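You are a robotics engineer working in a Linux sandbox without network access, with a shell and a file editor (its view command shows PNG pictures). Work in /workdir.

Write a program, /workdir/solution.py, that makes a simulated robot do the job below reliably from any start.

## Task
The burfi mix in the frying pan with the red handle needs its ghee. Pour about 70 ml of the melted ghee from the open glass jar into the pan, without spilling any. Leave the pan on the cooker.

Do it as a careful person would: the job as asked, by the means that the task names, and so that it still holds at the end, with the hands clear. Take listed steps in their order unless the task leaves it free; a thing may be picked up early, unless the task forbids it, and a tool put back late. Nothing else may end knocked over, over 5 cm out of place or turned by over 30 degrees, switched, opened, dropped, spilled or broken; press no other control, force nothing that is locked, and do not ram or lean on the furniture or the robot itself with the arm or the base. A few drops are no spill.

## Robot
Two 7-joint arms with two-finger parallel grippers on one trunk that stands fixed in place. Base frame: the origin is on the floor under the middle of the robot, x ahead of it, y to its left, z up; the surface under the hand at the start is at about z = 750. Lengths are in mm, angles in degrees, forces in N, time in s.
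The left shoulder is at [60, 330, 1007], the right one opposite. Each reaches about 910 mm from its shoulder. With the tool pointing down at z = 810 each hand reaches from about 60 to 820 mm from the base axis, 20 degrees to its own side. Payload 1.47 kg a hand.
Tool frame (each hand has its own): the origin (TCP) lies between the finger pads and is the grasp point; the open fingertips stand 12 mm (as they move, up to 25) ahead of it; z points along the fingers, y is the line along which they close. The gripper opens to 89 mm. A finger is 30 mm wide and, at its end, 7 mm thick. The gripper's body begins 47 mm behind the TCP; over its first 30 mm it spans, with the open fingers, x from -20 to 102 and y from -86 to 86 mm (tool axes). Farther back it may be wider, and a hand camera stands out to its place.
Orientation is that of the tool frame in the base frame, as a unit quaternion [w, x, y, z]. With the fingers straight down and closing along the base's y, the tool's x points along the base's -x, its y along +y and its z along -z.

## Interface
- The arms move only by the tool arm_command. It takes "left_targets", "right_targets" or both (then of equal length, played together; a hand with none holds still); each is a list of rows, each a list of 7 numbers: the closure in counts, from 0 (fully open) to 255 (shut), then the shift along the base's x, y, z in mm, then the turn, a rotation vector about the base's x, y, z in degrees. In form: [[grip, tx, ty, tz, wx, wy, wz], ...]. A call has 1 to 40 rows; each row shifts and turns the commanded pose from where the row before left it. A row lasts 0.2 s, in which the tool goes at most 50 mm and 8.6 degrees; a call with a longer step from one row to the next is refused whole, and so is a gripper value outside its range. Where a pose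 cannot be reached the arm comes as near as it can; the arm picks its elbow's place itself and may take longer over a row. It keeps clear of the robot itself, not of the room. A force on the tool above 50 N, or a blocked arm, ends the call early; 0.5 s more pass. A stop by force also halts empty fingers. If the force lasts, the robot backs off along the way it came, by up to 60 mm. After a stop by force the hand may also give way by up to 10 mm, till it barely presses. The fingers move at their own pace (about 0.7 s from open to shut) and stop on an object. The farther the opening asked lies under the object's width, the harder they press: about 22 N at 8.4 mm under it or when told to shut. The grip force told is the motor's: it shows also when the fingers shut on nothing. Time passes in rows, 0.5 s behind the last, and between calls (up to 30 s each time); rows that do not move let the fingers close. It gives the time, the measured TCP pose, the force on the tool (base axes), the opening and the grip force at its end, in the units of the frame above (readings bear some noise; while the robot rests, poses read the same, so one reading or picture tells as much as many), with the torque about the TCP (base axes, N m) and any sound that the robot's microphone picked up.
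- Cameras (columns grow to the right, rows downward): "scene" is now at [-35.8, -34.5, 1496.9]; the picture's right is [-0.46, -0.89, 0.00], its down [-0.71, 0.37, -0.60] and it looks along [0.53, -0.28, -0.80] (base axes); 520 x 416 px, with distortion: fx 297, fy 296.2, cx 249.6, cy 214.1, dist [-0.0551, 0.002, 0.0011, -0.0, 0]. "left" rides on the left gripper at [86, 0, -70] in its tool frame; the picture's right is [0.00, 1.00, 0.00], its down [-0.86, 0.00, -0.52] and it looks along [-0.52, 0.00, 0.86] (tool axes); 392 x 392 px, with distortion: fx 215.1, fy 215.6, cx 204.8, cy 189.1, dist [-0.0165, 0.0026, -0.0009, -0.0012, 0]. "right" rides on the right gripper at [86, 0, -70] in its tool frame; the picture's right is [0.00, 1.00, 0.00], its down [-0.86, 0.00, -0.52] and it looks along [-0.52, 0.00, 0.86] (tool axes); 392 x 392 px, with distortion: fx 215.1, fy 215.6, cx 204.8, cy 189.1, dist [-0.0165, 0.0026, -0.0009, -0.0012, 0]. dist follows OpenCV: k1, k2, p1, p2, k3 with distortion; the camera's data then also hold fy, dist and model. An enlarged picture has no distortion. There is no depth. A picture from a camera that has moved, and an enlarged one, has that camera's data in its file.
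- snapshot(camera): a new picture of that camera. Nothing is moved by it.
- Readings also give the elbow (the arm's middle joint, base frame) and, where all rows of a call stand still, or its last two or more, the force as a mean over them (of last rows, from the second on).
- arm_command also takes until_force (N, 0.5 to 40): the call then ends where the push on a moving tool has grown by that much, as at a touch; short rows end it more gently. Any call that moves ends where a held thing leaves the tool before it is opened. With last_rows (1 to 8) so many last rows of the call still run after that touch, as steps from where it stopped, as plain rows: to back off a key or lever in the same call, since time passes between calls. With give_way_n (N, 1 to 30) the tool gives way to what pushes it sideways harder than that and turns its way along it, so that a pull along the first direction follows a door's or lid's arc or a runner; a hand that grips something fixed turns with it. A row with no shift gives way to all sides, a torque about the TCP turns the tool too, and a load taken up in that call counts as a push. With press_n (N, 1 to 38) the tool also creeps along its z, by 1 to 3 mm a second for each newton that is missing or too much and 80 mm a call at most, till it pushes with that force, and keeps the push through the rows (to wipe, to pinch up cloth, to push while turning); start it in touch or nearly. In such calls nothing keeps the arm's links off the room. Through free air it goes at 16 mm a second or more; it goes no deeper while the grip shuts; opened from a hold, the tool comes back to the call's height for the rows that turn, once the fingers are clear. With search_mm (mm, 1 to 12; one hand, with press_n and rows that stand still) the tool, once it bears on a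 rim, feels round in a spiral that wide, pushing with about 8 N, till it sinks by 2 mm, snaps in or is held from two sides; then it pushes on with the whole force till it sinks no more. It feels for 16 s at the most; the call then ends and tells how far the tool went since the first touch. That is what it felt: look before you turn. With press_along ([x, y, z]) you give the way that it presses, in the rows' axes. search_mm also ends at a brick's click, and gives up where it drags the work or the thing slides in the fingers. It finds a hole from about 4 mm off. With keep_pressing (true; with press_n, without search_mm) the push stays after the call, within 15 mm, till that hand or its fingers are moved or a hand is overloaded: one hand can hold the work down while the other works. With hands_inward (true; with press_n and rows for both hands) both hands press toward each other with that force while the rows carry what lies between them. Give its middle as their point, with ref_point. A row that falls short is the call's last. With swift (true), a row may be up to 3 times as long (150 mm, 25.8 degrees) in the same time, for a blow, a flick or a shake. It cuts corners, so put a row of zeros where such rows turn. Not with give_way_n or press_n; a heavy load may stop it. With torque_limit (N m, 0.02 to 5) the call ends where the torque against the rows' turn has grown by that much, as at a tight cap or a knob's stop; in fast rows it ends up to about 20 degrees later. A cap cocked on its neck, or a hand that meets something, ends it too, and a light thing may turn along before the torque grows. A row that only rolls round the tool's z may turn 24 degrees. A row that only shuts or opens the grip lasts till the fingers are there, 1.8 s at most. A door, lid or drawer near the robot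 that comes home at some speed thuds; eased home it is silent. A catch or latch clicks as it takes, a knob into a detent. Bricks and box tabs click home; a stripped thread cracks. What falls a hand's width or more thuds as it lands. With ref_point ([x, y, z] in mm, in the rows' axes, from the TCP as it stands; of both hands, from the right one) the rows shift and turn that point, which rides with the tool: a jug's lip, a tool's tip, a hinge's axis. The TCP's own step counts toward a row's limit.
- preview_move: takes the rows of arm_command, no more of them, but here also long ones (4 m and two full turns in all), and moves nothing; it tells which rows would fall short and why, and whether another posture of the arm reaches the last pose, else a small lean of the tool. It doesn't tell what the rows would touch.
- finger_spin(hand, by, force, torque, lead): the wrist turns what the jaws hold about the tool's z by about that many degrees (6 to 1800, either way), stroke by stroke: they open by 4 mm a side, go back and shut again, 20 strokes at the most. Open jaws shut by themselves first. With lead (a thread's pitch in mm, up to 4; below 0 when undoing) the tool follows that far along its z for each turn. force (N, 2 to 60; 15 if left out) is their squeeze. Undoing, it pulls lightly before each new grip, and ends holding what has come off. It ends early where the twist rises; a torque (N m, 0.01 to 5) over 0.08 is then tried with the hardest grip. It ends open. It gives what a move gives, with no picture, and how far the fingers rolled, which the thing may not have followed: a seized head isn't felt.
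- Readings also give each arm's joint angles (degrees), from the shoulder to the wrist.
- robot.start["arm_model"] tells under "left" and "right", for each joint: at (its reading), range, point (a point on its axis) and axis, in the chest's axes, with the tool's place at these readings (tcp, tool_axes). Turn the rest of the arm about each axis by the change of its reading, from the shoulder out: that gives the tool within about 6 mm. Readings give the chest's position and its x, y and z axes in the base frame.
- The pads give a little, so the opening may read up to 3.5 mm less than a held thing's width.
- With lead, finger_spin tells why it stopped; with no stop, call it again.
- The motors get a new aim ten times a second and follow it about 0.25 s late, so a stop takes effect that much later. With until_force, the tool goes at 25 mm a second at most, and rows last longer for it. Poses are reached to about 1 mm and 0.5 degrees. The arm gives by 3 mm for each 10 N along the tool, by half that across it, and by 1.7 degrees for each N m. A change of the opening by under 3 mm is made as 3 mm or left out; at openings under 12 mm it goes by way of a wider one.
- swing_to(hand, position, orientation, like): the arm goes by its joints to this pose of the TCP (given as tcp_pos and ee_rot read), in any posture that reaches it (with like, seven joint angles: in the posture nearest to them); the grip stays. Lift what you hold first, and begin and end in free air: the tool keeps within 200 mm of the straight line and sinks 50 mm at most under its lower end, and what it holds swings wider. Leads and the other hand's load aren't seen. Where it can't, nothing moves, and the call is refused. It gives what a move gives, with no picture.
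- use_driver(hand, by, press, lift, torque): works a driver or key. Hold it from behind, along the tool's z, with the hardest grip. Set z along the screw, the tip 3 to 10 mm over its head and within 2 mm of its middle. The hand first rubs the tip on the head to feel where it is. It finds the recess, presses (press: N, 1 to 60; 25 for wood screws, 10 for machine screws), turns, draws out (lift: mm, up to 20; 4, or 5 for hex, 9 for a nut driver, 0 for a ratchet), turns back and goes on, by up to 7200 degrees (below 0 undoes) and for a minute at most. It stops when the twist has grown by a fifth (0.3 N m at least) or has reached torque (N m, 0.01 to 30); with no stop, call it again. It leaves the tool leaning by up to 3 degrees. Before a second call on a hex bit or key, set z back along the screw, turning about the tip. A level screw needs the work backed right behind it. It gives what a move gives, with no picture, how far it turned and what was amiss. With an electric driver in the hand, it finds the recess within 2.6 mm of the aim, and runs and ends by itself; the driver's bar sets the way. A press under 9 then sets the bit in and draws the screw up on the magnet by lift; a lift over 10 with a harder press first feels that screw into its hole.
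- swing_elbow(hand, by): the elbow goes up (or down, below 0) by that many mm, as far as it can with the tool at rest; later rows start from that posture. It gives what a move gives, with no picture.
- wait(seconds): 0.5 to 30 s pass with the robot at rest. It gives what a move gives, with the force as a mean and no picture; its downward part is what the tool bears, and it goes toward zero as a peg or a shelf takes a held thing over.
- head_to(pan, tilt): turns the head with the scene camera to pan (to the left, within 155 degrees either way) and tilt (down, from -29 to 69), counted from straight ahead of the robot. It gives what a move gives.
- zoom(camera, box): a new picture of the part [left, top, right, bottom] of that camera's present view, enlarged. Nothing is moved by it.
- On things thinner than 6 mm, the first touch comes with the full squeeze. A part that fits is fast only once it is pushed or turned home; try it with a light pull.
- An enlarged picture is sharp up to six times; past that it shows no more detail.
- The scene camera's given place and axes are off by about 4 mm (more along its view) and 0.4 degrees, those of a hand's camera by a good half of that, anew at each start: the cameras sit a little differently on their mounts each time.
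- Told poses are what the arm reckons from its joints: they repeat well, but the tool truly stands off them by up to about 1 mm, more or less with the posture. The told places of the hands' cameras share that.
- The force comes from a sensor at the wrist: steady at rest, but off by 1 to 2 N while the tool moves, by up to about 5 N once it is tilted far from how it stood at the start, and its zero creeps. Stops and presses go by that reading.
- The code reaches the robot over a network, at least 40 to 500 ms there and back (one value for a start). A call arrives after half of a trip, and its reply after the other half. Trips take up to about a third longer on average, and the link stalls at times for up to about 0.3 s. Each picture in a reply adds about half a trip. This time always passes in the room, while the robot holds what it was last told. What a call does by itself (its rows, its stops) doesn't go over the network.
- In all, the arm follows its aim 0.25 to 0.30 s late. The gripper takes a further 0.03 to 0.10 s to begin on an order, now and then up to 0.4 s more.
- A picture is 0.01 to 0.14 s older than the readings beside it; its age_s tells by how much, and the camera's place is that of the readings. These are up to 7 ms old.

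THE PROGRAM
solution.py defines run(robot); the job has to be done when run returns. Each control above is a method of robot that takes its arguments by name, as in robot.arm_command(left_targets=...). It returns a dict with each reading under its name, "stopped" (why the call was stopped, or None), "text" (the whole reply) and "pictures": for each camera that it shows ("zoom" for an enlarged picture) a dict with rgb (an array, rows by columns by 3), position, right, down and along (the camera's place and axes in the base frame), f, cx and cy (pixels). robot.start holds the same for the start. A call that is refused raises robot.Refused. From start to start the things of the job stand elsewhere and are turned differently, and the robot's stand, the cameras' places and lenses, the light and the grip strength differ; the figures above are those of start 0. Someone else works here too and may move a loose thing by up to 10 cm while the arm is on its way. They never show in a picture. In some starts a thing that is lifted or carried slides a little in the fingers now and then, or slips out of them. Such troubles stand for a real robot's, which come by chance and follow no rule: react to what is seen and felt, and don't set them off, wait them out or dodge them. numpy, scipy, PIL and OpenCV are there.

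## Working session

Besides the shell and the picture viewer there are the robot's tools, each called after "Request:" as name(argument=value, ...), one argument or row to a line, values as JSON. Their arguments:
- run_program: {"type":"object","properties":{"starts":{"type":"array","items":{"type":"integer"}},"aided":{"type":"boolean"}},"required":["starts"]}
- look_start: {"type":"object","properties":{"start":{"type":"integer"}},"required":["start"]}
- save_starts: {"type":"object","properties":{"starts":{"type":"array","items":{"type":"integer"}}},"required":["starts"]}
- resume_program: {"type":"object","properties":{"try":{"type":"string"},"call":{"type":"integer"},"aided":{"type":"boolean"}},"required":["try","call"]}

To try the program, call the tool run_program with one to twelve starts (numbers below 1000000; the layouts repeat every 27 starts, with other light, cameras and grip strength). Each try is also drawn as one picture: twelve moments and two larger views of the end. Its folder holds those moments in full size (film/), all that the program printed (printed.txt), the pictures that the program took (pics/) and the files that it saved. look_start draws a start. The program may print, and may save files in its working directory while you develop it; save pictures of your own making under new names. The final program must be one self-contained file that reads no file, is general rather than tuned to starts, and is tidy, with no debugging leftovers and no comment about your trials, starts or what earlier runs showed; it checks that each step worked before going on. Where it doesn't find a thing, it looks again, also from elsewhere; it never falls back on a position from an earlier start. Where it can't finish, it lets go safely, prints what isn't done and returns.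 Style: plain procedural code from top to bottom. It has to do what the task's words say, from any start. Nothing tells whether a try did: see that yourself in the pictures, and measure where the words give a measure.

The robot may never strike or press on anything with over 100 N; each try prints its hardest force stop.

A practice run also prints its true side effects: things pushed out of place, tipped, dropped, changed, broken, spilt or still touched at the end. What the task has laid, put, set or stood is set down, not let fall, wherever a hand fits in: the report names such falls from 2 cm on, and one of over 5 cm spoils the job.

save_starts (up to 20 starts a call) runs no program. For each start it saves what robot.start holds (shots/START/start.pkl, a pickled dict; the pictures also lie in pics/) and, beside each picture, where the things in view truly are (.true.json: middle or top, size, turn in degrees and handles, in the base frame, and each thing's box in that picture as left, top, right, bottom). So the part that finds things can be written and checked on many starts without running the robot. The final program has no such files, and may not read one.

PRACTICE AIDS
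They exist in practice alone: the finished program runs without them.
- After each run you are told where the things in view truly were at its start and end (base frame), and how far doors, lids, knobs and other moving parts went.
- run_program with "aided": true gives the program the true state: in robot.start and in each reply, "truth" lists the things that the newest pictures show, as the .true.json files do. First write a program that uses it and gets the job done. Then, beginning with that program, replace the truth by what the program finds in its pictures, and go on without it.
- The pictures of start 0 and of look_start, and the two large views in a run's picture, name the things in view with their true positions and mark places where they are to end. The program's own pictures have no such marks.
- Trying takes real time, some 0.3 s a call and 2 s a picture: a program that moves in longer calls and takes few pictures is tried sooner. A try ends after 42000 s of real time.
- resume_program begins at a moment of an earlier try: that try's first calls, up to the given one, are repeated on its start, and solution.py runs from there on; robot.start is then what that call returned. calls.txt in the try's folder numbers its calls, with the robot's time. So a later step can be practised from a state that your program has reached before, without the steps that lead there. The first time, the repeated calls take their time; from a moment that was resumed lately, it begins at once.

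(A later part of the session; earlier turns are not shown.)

View /workdir/pics/m1.png

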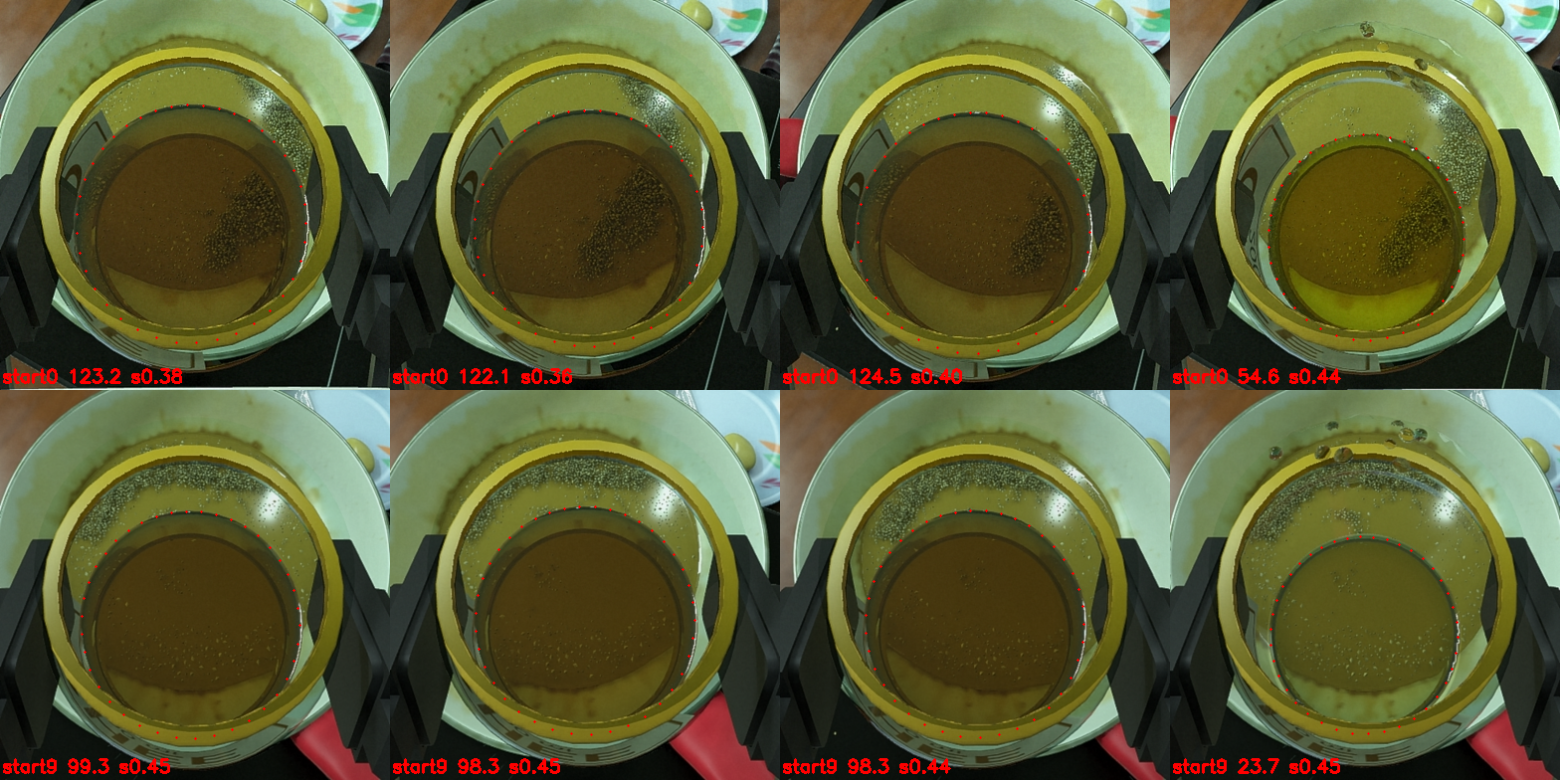

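```bash
cd /workdir && wc -l src/*.py && cat src/a_head.py && cat src/b_see.py
```

```text
   78 src/a_head.py
  184 src/b_see.py
  100 src/c_move.py
  309 src/d_job.py
  671 total
"""Pour about 70 ml of ghee from the open jar into the frying pan, then put the jar back.

The right hand takes the jar from the side, so that its camera looks down through the mouth.
The size of the liquid's disc in that view gives the level, and the level gives the tilt at
which just the dose runs out. Lengths are in mm, angles in degrees, volumes in ml.
A pose is a pair of a position and a rotation. The jar's own pose is that of the yellow ring
on its neck, with z along its axis and x toward the side that pours.
"""
import cv2
import numpy as np
from scipy.ndimage import binary_opening, gaussian_filter, gaussian_filter1d, label, white_tophat
from scipy.signal import fftconvolve
from scipy.spatial.distance import cdist
from scipy.spatial.transform import Rotation

DOSE = 70.0
DOSE_MARGIN = 9.0
TOP_UP_ALLOWANCE = 4.0  # a thin stream leaves less ghee standing over the lip than a full one
TABLE_Z = 750.0

# The jar, with heights counted from its foot.
JAR_RADIUS = 34.0
JAR_HEIGHT = 98.0
FLOOR_HEIGHT = 3.7
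SHOULDER_HEIGHT = 66.0
NECK_HEIGHT = 79.0
BORE_RADIUS = 31.5
NECK_RADIUS = 23.5
RING_HEIGHT = 83.0
RING_RADIUS = 27.3
RING_OUTER_RADIUS = 28.85
ML_PER_MM = np.pi * BORE_RADIUS ** 2 / 1000
LIP_HEAD = 4.5  # how deep the ghee stands over the lip at the end of a pour
UPRIGHT_LEANS = (-1.3, 0.4)  # the meniscus makes an upright jar seem to lean by up to this much

# The pan and the cooker.
PAN_RADIUS = 131.0
RIM_Z = TABLE_Z + 107
HANDLE_Z = TABLE_Z + 132
COOKER_Z = TABLE_Z + 62

# The hand and its ways.
OPEN, SHUT = 0, 255
ROW_TIME = 0.2
GRASP_PITCH = 31.0
GRASP_HEIGHT = 53.0
PALM_MARGIN = 5.5  # how far the TCP stays short of the jar's axis
STANDOFF = 70.0
HOVER = 90.0
RING_Z = TABLE_Z + RING_HEIGHT
CARRY_RING_Z = RIM_Z + 105 + RING_HEIGHT
POUR_HEADINGS = (-65, -55, -75, -45, -30)
FLOW_ROWS = 9
HOLD_ROWS = 10
LIP_CLEARANCE = 33.0
FOOT_CLEARANCE = 13.0
LOOK_SETBACK = 80.0  # how far the upright jar stays short of the pan's middle, to leave the rim in view
LOWEST_FROM_TILT = 56.0
RIGHT_SHOULDER = np.array([60.0, -330.0])
LEFT_PARK = np.array([330.0, 520.0, 1150.0])
READY_POSITION = np.array([380.0, -100.0, 1050.0])
READY_POSTURE = [65, 10, 0, 130, -50, 65, 140]
SEARCH_SPOTS = [(x, y) for x in (330, 570) for y in (60, -180, 300, -420)]
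# Half of the open hand's outline from above: ahead of the jar's axis, and to its side.
HAND_OUTLINE = [(24, 45), (24, 58), (0, 66), (-25, 78), (-50, 88), (-80, 88), (-110, 88), (-140, 88)]

# The least share of a circle that has to show as an edge.
PAN_SCORE = 0.2
RING_SCORE = 0.3
SURFACE_SCORE = 0.25

UP = np.array([0.0, 0.0, 1.0])
AROUND = np.linspace(0, 2 * np.pi, 120, endpoint=False)
SPOKES = np.column_stack([np.cos(AROUND), np.sin(AROUND), np.zeros_like(AROUND)])


class Trouble(Exception):
    """A step did not work."""


# ---------------------------------------------------------------- pictures

def project(picture, points):
    """Pixels (column, row) of points of the base frame."""
    ray = np.asarray(points, float) - picture["position"]
    depth = np.maximum(ray @ picture["along"], 1.0)
    x, y = ray @ picture["right"] / depth, ray @ picture["down"] / depth
    if picture.get("dist") is not None:
        k1, k2, p1, p2, k3 = picture["dist"]
        r2 = np.minimum(x * x + y * y, 2.5)
        gain = 1 + r2 * (k1 + r2 * (k2 + r2 * k3))
        x, y = (x * gain + 2 * p1 * x * y + p2 * (r2 + 2 * x * x),
                y * gain + 2 * p2 * x * y + p1 * (r2 + 2 * y * y))
    return np.stack([picture["cx"] + picture["f"] * x,
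                     picture["cy"] + picture.get("fy", picture["f"]) * y], axis=-1)


def colours_at(picture, points):
    """Colours at a two-dimensional array of points; not a number where they are out of view."""
    pixels = project(picture, points).astype(np.float32)
    return cv2.remap(picture["rgb"].astype(np.float32), pixels[..., 0], pixels[..., 1],
                     cv2.INTER_LINEAR, borderValue=(np.nan,) * 3)


def level_grid(centre, reach, step):
    """A square of points on the level plane through centre."""
    side = np.arange(-reach, reach + step / 2, step)
    x, y = np.meshgrid(side, side, indexing="ij")
    return centre + np.stack([x, y, np.zeros_like(x)], axis=-1)


def circle_mean(image, radius):
    """For each pixel, the image's mean on the circle of that radius around it."""
    side = np.arange(-int(radius) - 2, int(radius) + 3)
    kernel = np.maximum(1 - abs(np.hypot(*np.meshgrid(side, side)) - radius), 0)
    return fftconvolve(image.astype(float), kernel / kernel.sum(), mode="same")


def yellowness(colours):
    """About 0.6 on the jar's ring and under 0.3 on wood, in bright and in dim light."""
    red, green, blue = np.moveaxis(colours, -1, 0)
    return (np.minimum(red, green) - blue) / (np.maximum(red, green) + 20)


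def radial_step(values, half):
    """Outer minus inner value, half samples to either side along each spoke."""
    padded = np.pad(values, [(0, 0), (half, half)] + [(0, 0)] * (values.ndim - 2), mode="edge")
    return padded[:, 2 * half:] - padded[:, :-2 * half]


def ring_edge(colours):
    """High at the outer edge of a yellow band about 30 samples wide."""
    change = np.tanh(np.linalg.norm(radial_step(np.log(colours + 15), 3), axis=-1) / 0.8)
    yellow = np.clip((yellowness(colours) - 0.25) / 0.2, 0, 1)
    inner_edge = np.max([np.roll(change, width, axis=1) for width in range(24, 38, 2)], axis=0)
    return np.sqrt(change * inner_edge) * np.minimum(np.roll(yellow, 8, axis=1), np.roll(yellow, 18, axis=1))


def ghee_edge(colours):
    """High where the dark liquid inside gives way to a lighter background outside."""
    shade = np.log(colours[..., 0] + colours[..., 1] + 20)
    return np.tanh(np.maximum(radial_step(shade, 6), -0.05) / 0.6)


def rim_edge(colours):
    """High where the pan's pale lining inside gives way to something darker outside."""
    shade = np.log(colours[..., 1] + 15)
    return np.tanh(np.maximum(-radial_step(shade, 2), -0.1) / 0.4)


def fit_circle(picture, edge, centre, smallest, largest, slack, step):
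    """The level circle within slack of centre that has the most edge: centre, radius, score."""
    centre = np.array(centre, float)
    for slack, pitch in ((slack, max(slack / 10, step)), (max(slack / 8, 3 * step), step / 2)):
        pad = int(np.ceil(2 * slack / step)) + 40
        count = int((largest - smallest) / step) + 1
        radii = smallest + step * np.arange(-pad, count + pad)
        field = edge(colours_at(picture, centre + radii[:, None] * SPOKES[:, None]))
        field = gaussian_filter1d(np.nan_to_num(field), max(0.5 * pitch / step, 1.0), axis=1)
        shifts = level_grid(np.zeros(3), slack, pitch).reshape(-1, 3)
        along = shifts @ SPOKES.T
        across2 = (shifts ** 2).sum(axis=1)[:, None] - along ** 2
        offsets = np.rint((along - across2 / (smallest + largest)) / step).astype(int)
        windows = np.lib.stride_tricks.sliding_window_view(field, count, axis=1)
        votes = windows[np.arange(len(SPOKES)), np.clip(offsets + pad, 0, 2 * pad)].mean(axis=1)
        shift, index = np.unravel_index(np.argmax(votes), votes.shape)
        centre += shifts[shift]
        radius, score = smallest + step * index, float(votes[shift, index])
        if 0 < index < count - 1:
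            before, after = votes[shift, index - 1], votes[shift, index + 1]
            radius += step * (after - before) / (2 * (2 * score - before - after) + 1e-9)
        smallest, largest = radius - max(slack / 8, 4 * step), radius + max(slack / 8, 4 * step)
    return centre, radius, score


def at_true_size(picture, centre, radius, true_radius):
    """Where on its line of sight a circle of known size lies."""
    return picture["position"] + (centre - picture["position"]) * true_radius / radius


def through_ring(picture, ring):
    """The picture with everything blanked that is not seen through the jar's mouth."""
    mouth = np.zeros(picture["rgb"].shape[:2], np.uint8)
    outline = project(picture, ring + (NECK_RADIUS + 1) * SPOKES)
    cv2.fillPoly(mouth, [np.rint(outline).astype(np.int32)], 1)
    return {**picture, "rgb": np.where(mouth[..., None] > 0, picture["rgb"], np.nan)}


def snapshot(robot, camera):
    return robot.snapshot(camera=camera)["pictures"][camera]


def close_up(robot, camera, point, reach):
    """An enlarged picture of what lies within reach of point, or the whole view."""
    picture = snapshot(robot, camera)
    size = np.array(picture["rgb"].shape[1::-1])
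    depth = max((point - picture["position"]) @ picture["along"], 1.0)
    half = reach * picture["f"] / depth * size / size[1]
    if (2 * half >= size).any():
        return picture
    middle = np.clip(project(picture, point), half, size - half)
    box = [int(value) for value in (*(middle - half), *(middle + half))]
    return robot.zoom(camera=camera, box=box)["pictures"]["zoom"]


# ---------------------------------------------------------------- finding things

def find_jar(picture, near, reach):
    """The middle of the ring of the jar that stands on the table, or None."""
    grid = level_grid(np.array([*near[:2], RING_Z]), reach + JAR_RADIUS, 1.0)
    yellow = gaussian_filter(np.nan_to_num(yellowness(colours_at(picture, grid))), 0.7)
    thin_lines = white_tophat(yellow, footprint=np.hypot(*np.mgrid[-4:5, -4:5]) < 4.5)
    thin_lines = np.clip((thin_lines - 0.03) / 0.12, 0, 1)
    votes = np.max([circle_mean(thin_lines, RING_RADIUS * scale) for scale in (0.92, 1.0, 1.08)], axis=0)
    best = np.unravel_index(np.argmax(votes), votes.shape)
    if votes[best] < 0.55:
        return None
    return fit_circle(picture, ring_edge, grid[best], 24.5, 33.5, 4, 0.1)[0]


def find_pan(picture, near, reach):
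    """The middle of the pan's rim, or None."""
    step = 3.0
    grid = level_grid(np.array([*near[:2], RIM_Z]), reach + PAN_RADIUS + 15, step)
    red, green, blue = np.moveaxis(colours_at(picture, grid), -1, 0)
    pale = (green > 0.85 * red) & (green > blue + 4) & (green > 60)
    votes = circle_mean(pale, (PAN_RADIUS - 8) / step) - circle_mean(pale, (PAN_RADIUS + 8) / step)
    best = np.unravel_index(np.argmax(votes), votes.shape)
    centre, _, score = fit_circle(picture, rim_edge, grid[best], PAN_RADIUS - 7, PAN_RADIUS + 7, 15, 1.0)
    return centre if score > PAN_SCORE else None


def find_red_handle(picture, pan):
    """Points of the red handle of the pan; there are none if it does not show."""
    grid = level_grid(np.array([*pan[:2], HANDLE_Z]), 2.3 * PAN_RADIUS, 4.0)
    red, green, blue = np.moveaxis(colours_at(picture, grid), -1, 0)
    is_red = (red > 2.2 * green + 8) & (red > 50) & (blue > 0.75 * green)
    return grid[is_red & (np.linalg.norm(grid - pan, axis=-1) > PAN_RADIUS)]


def find_cooker(picture, pan):
    """Points of the cooker's top: the dark block that the pan stands on."""
    grid = level_grid(np.array([*pan[:2], COOKER_Z]), 3 * PAN_RADIUS, 5.0)
    colours = np.stack([colours_at(picture, grid - drop * UP) for drop in (0, COOKER_Z - TABLE_Z)])
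    red, green, blue = np.moveaxis(colours, -1, 0)
    wood = (red > 1.2 * green) & (green > 1.25 * blue) & (green > 20)
    solid = ((green < 70) & ~wood).all(axis=0)
    solid |= np.linalg.norm((grid - pan)[..., :2], axis=-1) < PAN_RADIUS - 20
    labels, _ = label(binary_opening(solid, np.ones((3, 3))))
    return grid[labels == labels[len(grid) // 2, len(grid) // 2]]


def find_held_ring(picture, near):
    """The middle of the ring of the jar in the hand, or None."""
    centre, radius, score = fit_circle(picture, ring_edge, near, 22, 35, 12, 0.1)
    return at_true_size(picture, centre, radius, RING_OUTER_RADIUS) if score > RING_SCORE else None


def find_surface(picture, ring):
    """The middle of the ghee's surface, seen through the mouth against a light ground, or None."""
    centre, radius, score = fit_circle(through_ring(picture, ring), ghee_edge, ring - 55 * UP, 26, 41, 7, 0.1)
    return at_true_size(picture, centre, radius, BORE_RADIUS) if score > SURFACE_SCORE else None
```

```bash
cd /workdir && cat src/c_move.py
```

```text
# ---------------------------------------------------------------- moving

def tool_turn(heading, pitch):
    """Fingers pointing along heading and by pitch below level, with the camera on top."""
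    return Rotation.from_euler("ZYZ", [heading, 90 + pitch, 180], degrees=True)


def jar_turn(heading, tilt=0.0):
    """A jar that leans by tilt toward heading."""
    return Rotation.from_euler("ZY", [heading, tilt], degrees=True)


def hand_pose(state, hand="right"):
    return np.array(state[f"{hand}_tcp_pos"]), Rotation.from_quat(np.roll(state[f"{hand}_ee_rot"], -1))


def raised(pose, height):
    return pose[0] + height * UP, pose[1]


def rows_along(pose, path, grip, speed, rate):
    """Rows from pose through the poses of path, within speed (mm/s) and rate (degrees/s)."""
    rows = []
    for goal in path:
        shift, turn = goal[0] - pose[0], (goal[1] * pose[1].inv()).as_rotvec(degrees=True)
        seconds = max(np.linalg.norm(shift) / speed, np.linalg.norm(turn) / rate)
        count = max(1, int(np.ceil(seconds / ROW_TIME - 0.05)))
        rows += [[grip, *(np.concatenate([shift, turn]) / count).tolist()]] * count
        pose = goal
    return rows


def play(robot, rows, hand="right", **options):
    for first in range(0, len(rows), 40):
        state = robot.arm_command(**{f"{hand}_targets": rows[first:first + 40]}, **options)
        if state["stopped"]:
            break
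    return state


def check_arrival(state, goal, hand="right"):
    position, turn = hand_pose(state, hand)
    if state["stopped"]:
        raise Trouble(f"the arm was {state['stopped']}")
    if np.linalg.norm(position - goal[0]) > 6 or np.degrees((turn * goal[1].inv()).magnitude()) > 2:
        raise Trouble(f"the {hand} hand did not get to {goal[0].round()}")


def move(robot, state, path, grip, speed=150.0, rate=30.0, **options):
    """Take the right hand through the poses of path, and make sure that it got there."""
    state = play(robot, rows_along(hand_pose(state), path, grip, speed, rate), **options)
    check_arrival(state, path[-1])
    return state


def in_reach(robot, state, path, grip):
    rows = rows_along(hand_pose(state), path, grip, 400.0, 50.0)
    return "fall short" not in robot.preview_move(right_targets=rows)["text"]


def set_grip(robot, grip):
    return robot.arm_command(right_targets=[[grip, 0, 0, 0, 0, 0, 0]])


def read_state(robot):
    return robot.wait(seconds=0.5)


def holds_jar(state):
    return abs(state["right_opening"] - (2 * JAR_RADIUS - 2)) < 5 and state["right_grasp_force"] > 8


def park_left_arm(robot):
    start = hand_pose(robot.start, "left")
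    goal = LEFT_PARK, start[1]
    check_arrival(play(robot, rows_along(start, [goal], OPEN, 200.0, 30.0), "left"), goal, "left")


def swing_to_ready(robot):
    """Bring the empty right hand high over the table, in the posture that the job needs."""
    turn = tool_turn(-20, 50)
    state = robot.swing_to(hand="right", position=READY_POSITION.tolist(),
                           orientation=np.roll(turn.as_quat(), 1).tolist(), like=READY_POSTURE)
    check_arrival(state, (READY_POSITION, turn))
    return state


def withdraw(robot):
    """Back the empty hand away from whatever is between its fingers, and lift it clear."""
    state = read_state(robot)
    position, turn = hand_pose(state)
    clear_z = TABLE_Z + JAR_HEIGHT + 80
    if position[2] < TABLE_Z + JAR_HEIGHT + 20:
        state = set_grip(robot, OPEN)
        back = max(0.0, min(STANDOFF, 2 * (TABLE_Z + GRASP_HEIGHT + 40 - position[2])))
        position = position - turn.apply([0, 0, back])
    path = [(position, turn), (np.array([*position[:2], max(position[2], clear_z)]), turn)]
    return play(robot, rows_along(hand_pose(state), path, OPEN, 100.0, 30.0))
```

```bash
cd /workdir && cat src/d_job.py
```

```text
# ---------------------------------------------------------------- the steps of the job

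def search_table(robot, find, height, reach):
    """Look over the table piece by piece, with the head's camera and then with the hand's."""
    for camera in ("scene", "right"):
        for spot in SEARCH_SPOTS:
            point = np.array([*spot, height], float)
            found = find(close_up(robot, camera, point, reach + 35), point, reach)
            if found is not None:
                return found
    return None


def survey(robot):
    """The pan's middle, the jar's ring, and points of all that stands tall near the jar."""
    pan = jar = None
    for look in range(3):
        picture = snapshot(robot, "scene")
        seen = find_pan(picture, np.mean(SEARCH_SPOTS, axis=0), 400)
        if pan is None and seen is not None and len(find_red_handle(picture, seen)) > 10:
            pan = seen
            obstacles = np.vstack([pan + PAN_RADIUS * SPOKES, find_red_handle(picture, pan),
                                   find_cooker(picture, pan)])
        if jar is None:
            jar = search_table(robot, find_jar, RING_Z, 150)
        if pan is not None and jar is not None:
            return pan, jar, obstacles
        state = swing_to_ready(robot)
        robot.head_to(pan=-20 * look, tilt=55)
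        if look:
            move(robot, state, [(READY_POSITION + [0, -250, 50], hand_pose(state)[1])], OPEN)
    raise Trouble("the pan with the red handle was not found" if pan is None else "the jar was not found")


def grasp_poses(jar, heading):
    """The hand hovering, standing off, and around the jar."""
    turn = tool_turn(heading, GRASP_PITCH)
    grasp = np.array([*jar[:2], TABLE_Z + GRASP_HEIGHT]) - turn.apply([0, 0, PALM_MARGIN])
    standoff = grasp - turn.apply([0, 0, STANDOFF]), turn
    return [raised(standoff, HOVER), standoff, (grasp, turn)]


def choose_heading(robot, state, jar, obstacles, ruled_out):
    """A way to the jar that keeps clear of the cooker and the pan, and that the arm can follow."""
    outward = jar[:2] - RIGHT_SHOULDER
    easiest = np.degrees(np.arctan2(outward[1], outward[0])) - 65
    outline = np.array([(ahead, side * across, 0) for ahead, across in HAND_OUTLINE for side in (-1, 1)])

    def merit(heading):
        hand = jar + jar_turn(heading).apply(outline)
        return min(cdist(hand[:, :2], obstacles[:, :2]).min(), 30) - 0.15 * abs(heading - easiest)

    for heading in sorted(range(-60, 51, 5), key=merit, reverse=True):
        if all(abs(heading - other) > 5 for other in ruled_out):
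            poses = grasp_poses(jar, heading)
            if in_reach(robot, state, poses + [raised(poses[-1], CARRY_RING_Z - RING_Z)], OPEN):
                return heading
    raise Trouble("the jar stands where the hand cannot take it")


def reach_for_jar(robot, state, jar, heading):
    """Put the open hand around the jar in stages, looking after each.

    Gives the last sighting of the jar, or None, and whether the hand is around it.
    """
    for stage, allowed in enumerate((25, 25, 9)):
        guard = {"until_force": 6} if stage else {}
        state = move(robot, state, [grasp_poses(jar, heading)[stage]], OPEN, **guard)
        seen = find_jar(snapshot(robot, "right"), jar, 130)
        if seen is None or np.linalg.norm(seen - jar) > allowed:
            return seen, False
        if stage and np.linalg.norm(seen - jar) > 2.5:
            state = move(robot, state, [grasp_poses(seen, heading)[stage]], OPEN, until_force=6)
        jar = seen
    return jar, True


def pick_up_jar(robot, hold, jar, obstacles):
    """Take the jar and lift it. Notes in hold its pose in the tool's frame, and where it stood."""
    state = swing_to_ready(robot)
    ruled_out = []
    for _ in range(8):
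        if jar is None:
            state = swing_to_ready(robot)
            jar = search_table(robot, find_jar, RING_Z, 150)
            if jar is None:
                raise Trouble("the jar is no longer to be seen standing on the table")
        heading = choose_heading(robot, state, jar, obstacles, ruled_out)
        try:
            jar, around = reach_for_jar(robot, state, jar, heading)
        except Trouble:
            ruled_out.append(heading)
            around = False
        if around:
            state = set_grip(robot, SHUT)
            ring = find_held_ring(close_up(robot, "right", jar, 45), jar)
            if holds_jar(state) and ring is not None:
                position, turn = hand_pose(state)
                hold.update(ring=turn.inv().apply(ring - position), turn=turn.inv() * jar_turn(heading),
                            home=(ring, jar_turn(heading)))
                lifted = raised((position, turn), CARRY_RING_Z - RING_Z)
                state = play(robot, rows_along((position, turn), [lifted], SHUT, 80.0, 30.0))
                if holds_jar(state):
                    return state
        state = withdraw(robot)
    raise Trouble("the jar could not be taken")


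def jar_pose(state, hold):
    position, turn = hand_pose(state)
    return position + turn.apply(hold["ring"]), turn * hold["turn"]


def hand_for(hold, pose):
    """The hand's pose that puts the held jar in this pose."""
    turn = pose[1] * hold["turn"].inv()
    return pose[0] - turn.apply(hold["ring"]), turn


def pouring_pose(pan, heading, tilt):
    """The jar well clear of the pan while upright; as it tilts, its lip comes down over the pan's middle."""
    turn, angle = jar_turn(heading, tilt), np.radians(tilt)
    lip_z = RIM_Z + max(LIP_CLEARANCE, FOOT_CLEARANCE + JAR_HEIGHT * np.cos(angle) + 9 * np.sin(angle))
    low = np.array([*pan[:2], lip_z]) - turn.apply([NECK_RADIUS + 2, 0, JAR_HEIGHT - RING_HEIGHT])
    high = np.array([*pan[:2], CARRY_RING_Z]) - jar_turn(heading).apply([LOOK_SETBACK, 0, 0])
    return high + (low - high) * min(tilt / LOWEST_FROM_TILT, 1) ** 2, turn


def pouring_path(hold, pan, heading, tilts):
    return [hand_for(hold, pouring_pose(pan, heading, tilt)) for tilt in tilts]


def carrying_path(state, hold, goal):
    """Poses of the hand that right the jar and take it up, level across, and down to goal."""
    ring, turn = jar_pose(state, hold)
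    upright = jar_turn(turn.as_euler("ZXY", degrees=True)[0])
    way = [(np.array([*ring[:2], CARRY_RING_Z]), upright), (np.array([*goal[0][:2], CARRY_RING_Z]), goal[1]), goal]
    return [hand_for(hold, pose) for pose in way]


def bring_over_pan(robot, state, hold, pan):
    """Hold the jar upright over the pan where it now stands. Gives the state, the pan and the heading."""
    for _ in range(5):
        for heading in POUR_HEADINGS:
            path = carrying_path(state, hold, pouring_pose(pan, heading, 0))
            if in_reach(robot, state, path + pouring_path(hold, pan, heading, range(20, 101, 20)), SHUT):
                break
        else:
            raise Trouble("the arm cannot tilt the jar over the pan")
        state = move(robot, state, path, SHUT)
        seen = find_pan(snapshot(robot, "right"), pan, 130)
        if seen is None:
            seen = find_pan(snapshot(robot, "scene"), pan, 200)
        if seen is None:
            back = path[-1][0] - jar_turn(heading).apply([100, 0, 0]), path[-1][1]
            state = move(robot, state, [back], SHUT)
            seen = find_pan(snapshot(robot, "right"), pan, 200)
            pan = pan if seen is None else seen
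        elif np.linalg.norm(seen - pan) < 25:
            return state, seen, heading
        else:
            pan = seen
    raise Trouble("the pan is no longer to be seen")


def fetch_jar(robot, hold, jar, pan, obstacles):
    """Pick the jar up and bring it over the pan; look for it anew if it is lost on the way."""
    for _ in range(3):
        state = pick_up_jar(robot, hold, jar, obstacles)
        try:
            return bring_over_pan(robot, state, hold, pan)
        except Trouble:
            if holds_jar(read_state(robot)):
                raise
            withdraw(robot)
            jar = None
    raise Trouble("the jar keeps slipping out of the hand")


def look_into_jar(robot, state, hold):
    """The ml in the upright jar, or None. Also notes in hold how the jar has slid and turned."""
    if not holds_jar(state):
        raise Trouble("the jar has slipped out of the hand")
    position, turn = hand_pose(state)
    expected, lean = jar_pose(state, hold)
    picture = close_up(robot, "right", expected - 12 * UP, 42)
    ring = find_held_ring(picture, expected)
    if ring is None:
        return None
    hold["ring"] = turn.inv().apply(ring - position)
    surface = find_surface(picture, ring)
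    if surface is None:
        return None
    forward, _, up = lean.inv().apply(ring - surface)
    turned = np.degrees(np.arctan2(forward, up))
    hold["turn"] = hold["turn"] * jar_turn(0, turned - np.clip(turned, *UPRIGHT_LEANS))
    return (RING_HEIGHT - np.hypot(forward, up) - FLOOR_HEIGHT) * ML_PER_MM


def measure_ghee(robot, state, hold, pan, heading):
    """Look into the jar from slightly different places until three looks agree."""
    readings = []
    for aside in (0, 12, -12, 6, -6, 18, -18, 0):
        position, turn = pouring_path(hold, pan, heading, [0])[0]
        state = move(robot, state, [(position + turn.apply([0, aside, 0]), turn)], SHUT, speed=40.0)
        volume = look_into_jar(robot, state, hold)
        if volume is not None and volume > DOSE - DOSE_MARGIN:
            readings.append(volume)
            alike = [other for other in readings if abs(other - volume) < 5]
            if len(alike) >= 3:
                return state, np.mean(alike)
    raise Trouble("no sure reading of the level shows enough ghee in the jar")


def kept_at(tilt):
    """The ml that stay in the jar at this tilt."""
    heights = np.arange(FLOOR_HEIGHT + 1.5, JAR_HEIGHT)
    radii = np.interp(heights, [SHOULDER_HEIGHT, NECK_HEIGHT], [BORE_RADIUS, NECK_RADIUS])
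    weir = JAR_HEIGHT if tilt < 90 else NECK_HEIGHT
    angle = np.radians(tilt)
    chord = NECK_RADIUS - (LIP_HEAD + (weir - heights) * np.cos(angle)) / np.sin(angle)
    chord = np.clip(chord / radii, -1, 1)
    return np.sum(radii ** 2 * (np.arccos(chord) - chord * np.sqrt(1 - chord ** 2))) / 1000


def tilt_that_keeps(volume):
    tilts = np.arange(108.0, 30.0, -0.5)
    return float(np.interp(volume, [kept_at(tilt) for tilt in tilts], tilts))


def tip_and_return(robot, state, hold, pan, heading, before, after):
    """Tilt briskly to the brink, gently on till after ml stay, let it run out, and right the jar."""
    brink, last = tilt_that_keeps(before) - 6, tilt_that_keeps(after)
    tilts = [*np.linspace(0, brink, 13)[1:], *np.linspace(brink, last, FLOW_ROWS + 1)[1:],
             *[last] * HOLD_ROWS, *np.linspace(last, 0, 13)[1:]]
    return move(robot, state, pouring_path(hold, pan, heading, tilts), SHUT, speed=200.0, rate=40.0)


def pour_dose(robot, state, hold, pan, heading):
    """Pour the dose, read the level again, and add to it if it is short. Gives the ml poured."""
    state, full = measure_ghee(robot, state, hold, pan, heading)
    left = full
    for allowance in (0, TOP_UP_ALLOWANCE, TOP_UP_ALLOWANCE):
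        seen = find_pan(snapshot(robot, "right"), pan, 130)
        if seen is None or np.linalg.norm(seen - pan) > 20:
            state, pan, heading = bring_over_pan(robot, state, hold, pan if seen is None else seen)
        state = tip_and_return(robot, state, hold, pan, heading, left, full - DOSE + allowance)
        for _ in range(3):
            left = look_into_jar(robot, state, hold)
            if left is not None:
                break
            state = move(robot, state, [raised(hand_pose(state), 10)], SHUT, speed=40.0)
        else:
            raise Trouble("the level could not be read after the pour")
        if full - left > DOSE - DOSE_MARGIN:
            break
    return full - left


def set_down(robot, hold):
    """Carry the jar to where it stood, and lower it till it is felt and seen to be down."""
    home = hold["home"]
    for _ in range(4):
        state = read_state(robot)
        if not holds_jar(state):
            return
        if np.linalg.norm(jar_pose(state, hold)[0] - home[0]) > 50:
            path = carrying_path(state, hold, raised(home, 40))
            state = play(robot, rows_along(hand_pose(state), path, SHUT, 200.0, 30.0))
            if np.linalg.norm(hand_pose(state)[0] - path[-1][0]) > 10:
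                continue
        rows = rows_along(hand_pose(state), [hand_for(hold, raised(home, -12))], SHUT, 25.0, 10.0)
        state = play(robot, rows, until_force=3.5)
        ring = find_held_ring(close_up(robot, "right", home[0], 45), home[0])
        if state["stopped"] and (ring is None or ring[2] < home[0][2] + 6):
            return
    if jar_pose(state, hold)[0][2] > home[0][2] + 35:
        raise Trouble("it cannot be brought down to the table, so the hand keeps hold of it")


def put_back(robot, hold):
    set_down(robot, hold)
    withdraw(robot)
    place = hold["home"][0]
    for camera in ("right", "scene"):
        seen = find_jar(snapshot(robot, camera), place, 130)
        if seen is not None and np.linalg.norm(seen - place) < 40:
            return
    raise Trouble("it is not seen standing there")


def run(robot):
    hold = {}
    try:
        park_left_arm(robot)
        pan, jar, obstacles = survey(robot)
        state, pan, heading = fetch_jar(robot, hold, jar, pan, obstacles)
        poured = pour_dose(robot, state, hold, pan, heading)
        verdict = "Poured" if abs(poured - DOSE) <= DOSE_MARGIN else "Not done as asked: poured"
        print(f"{verdict} about {poured:.0f} ml of ghee into the pan.")
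    except (Trouble, robot.Refused) as trouble:
        print(f"Not done: the dose of ghee is not in the pan for certain; {trouble}.")
    try:
        if hold:
            put_back(robot, hold)
    except (Trouble, robot.Refused) as trouble:
        print(f"Not done: the jar is not back in its place; {trouble}.")
```

```bash
cd /workdir && sed -i 's/^LIP_HEAD = 4.5/LIP_HEAD = 4.0/; s/^TOP_UP_ALLOWANCE = 4.0/TOP_UP_ALLOWANCE = 2.0/; s/# the meniscus makes an upright jar seem to lean by up to this much/# seen through its mouth, an upright jar may seem to lean this much/' src/a_head.py && cat src/[a-d]_*.py > solution.py && python3 - <<'E'
import re,ast
s=open('solution.py').read()
t=ast.parse(s)
names=[n.id for n in ast.walk(t) if isinstance(n,ast.Name) and isinstance(n.ctx,ast.Load)]
for n in t.body:
    if isinstance(n,ast.Assign):
        for x in ast.walk(n.targets[0]):
            if isinstance(x,ast.Name) and x.id not in names: print('unused',x.id)
    if isinstance(n,ast.FunctionDef) and n.name not in names: print('unused fn',n.name)
    if isinstance(n,(ast.Import,ast.ImportFrom)):
        for a in n.names:
            if (a.asname or a.name) not in names: print('unused import',a.name)
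print(len(s.splitlines()), max(map(len,s.splitlines())))
E
python3 -m pyflakes solution.py 2>&1 | head; grep -n "open(\|pickle\|truth\|CAL\|DEV" solution.py; md5sum solution.py; python3 -c "print([(n,n%27) for n in range(2000,2030)])"
```

```text
unused fn run
671 115
python3.13: No module named pyflakes
f2ba39de323cd6a99d741aa35b8db9d8  solution.py
[(2000, 2), (2001, 3), (2002, 4), (2003, 5), (2004, 6), (2005, 7), (2006, 8), (2007, 9), (2008, 10), (2009, 11), (2010, 12), (2011, 13), (2012, 14), (2013, 15), (2014, 16), (2015, 17), (2016, 18), (2017, 19), (2018, 20), (2019, 21), (2020, 22), (2021, 23), (2022, 24), (2023, 25), (2024, 26), (2025, 0), (2026, 1), (2027, 2), (2028, 3), (2029, 4)]
```

```bash
cd /workdir && md5sum solution.py && cat src/[a-d]_*.py | md5sum && grep -n "^LIP_HEAD\|^TOP_UP\|^UPRIGHT" solution.py && ls runs | tail -5
```

```text
f2ba39de323cd6a99d741aa35b8db9d8  solution.py
f2ba39de323cd6a99d741aa35b8db9d8  -
18:TOP_UP_ALLOWANCE = 2.0  # a thin stream leaves less ghee standing over the lip than a full one
33:LIP_HEAD = 4.0  # how deep the ghee stands over the lip at the end of a pour
34:UPRIGHT_LEANS = (-1.3, 0.4)  # seen through its mouth, an upright jar may seem to lean this much
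038_start3
038_start9
039_start0
039_start3
039_start9
```

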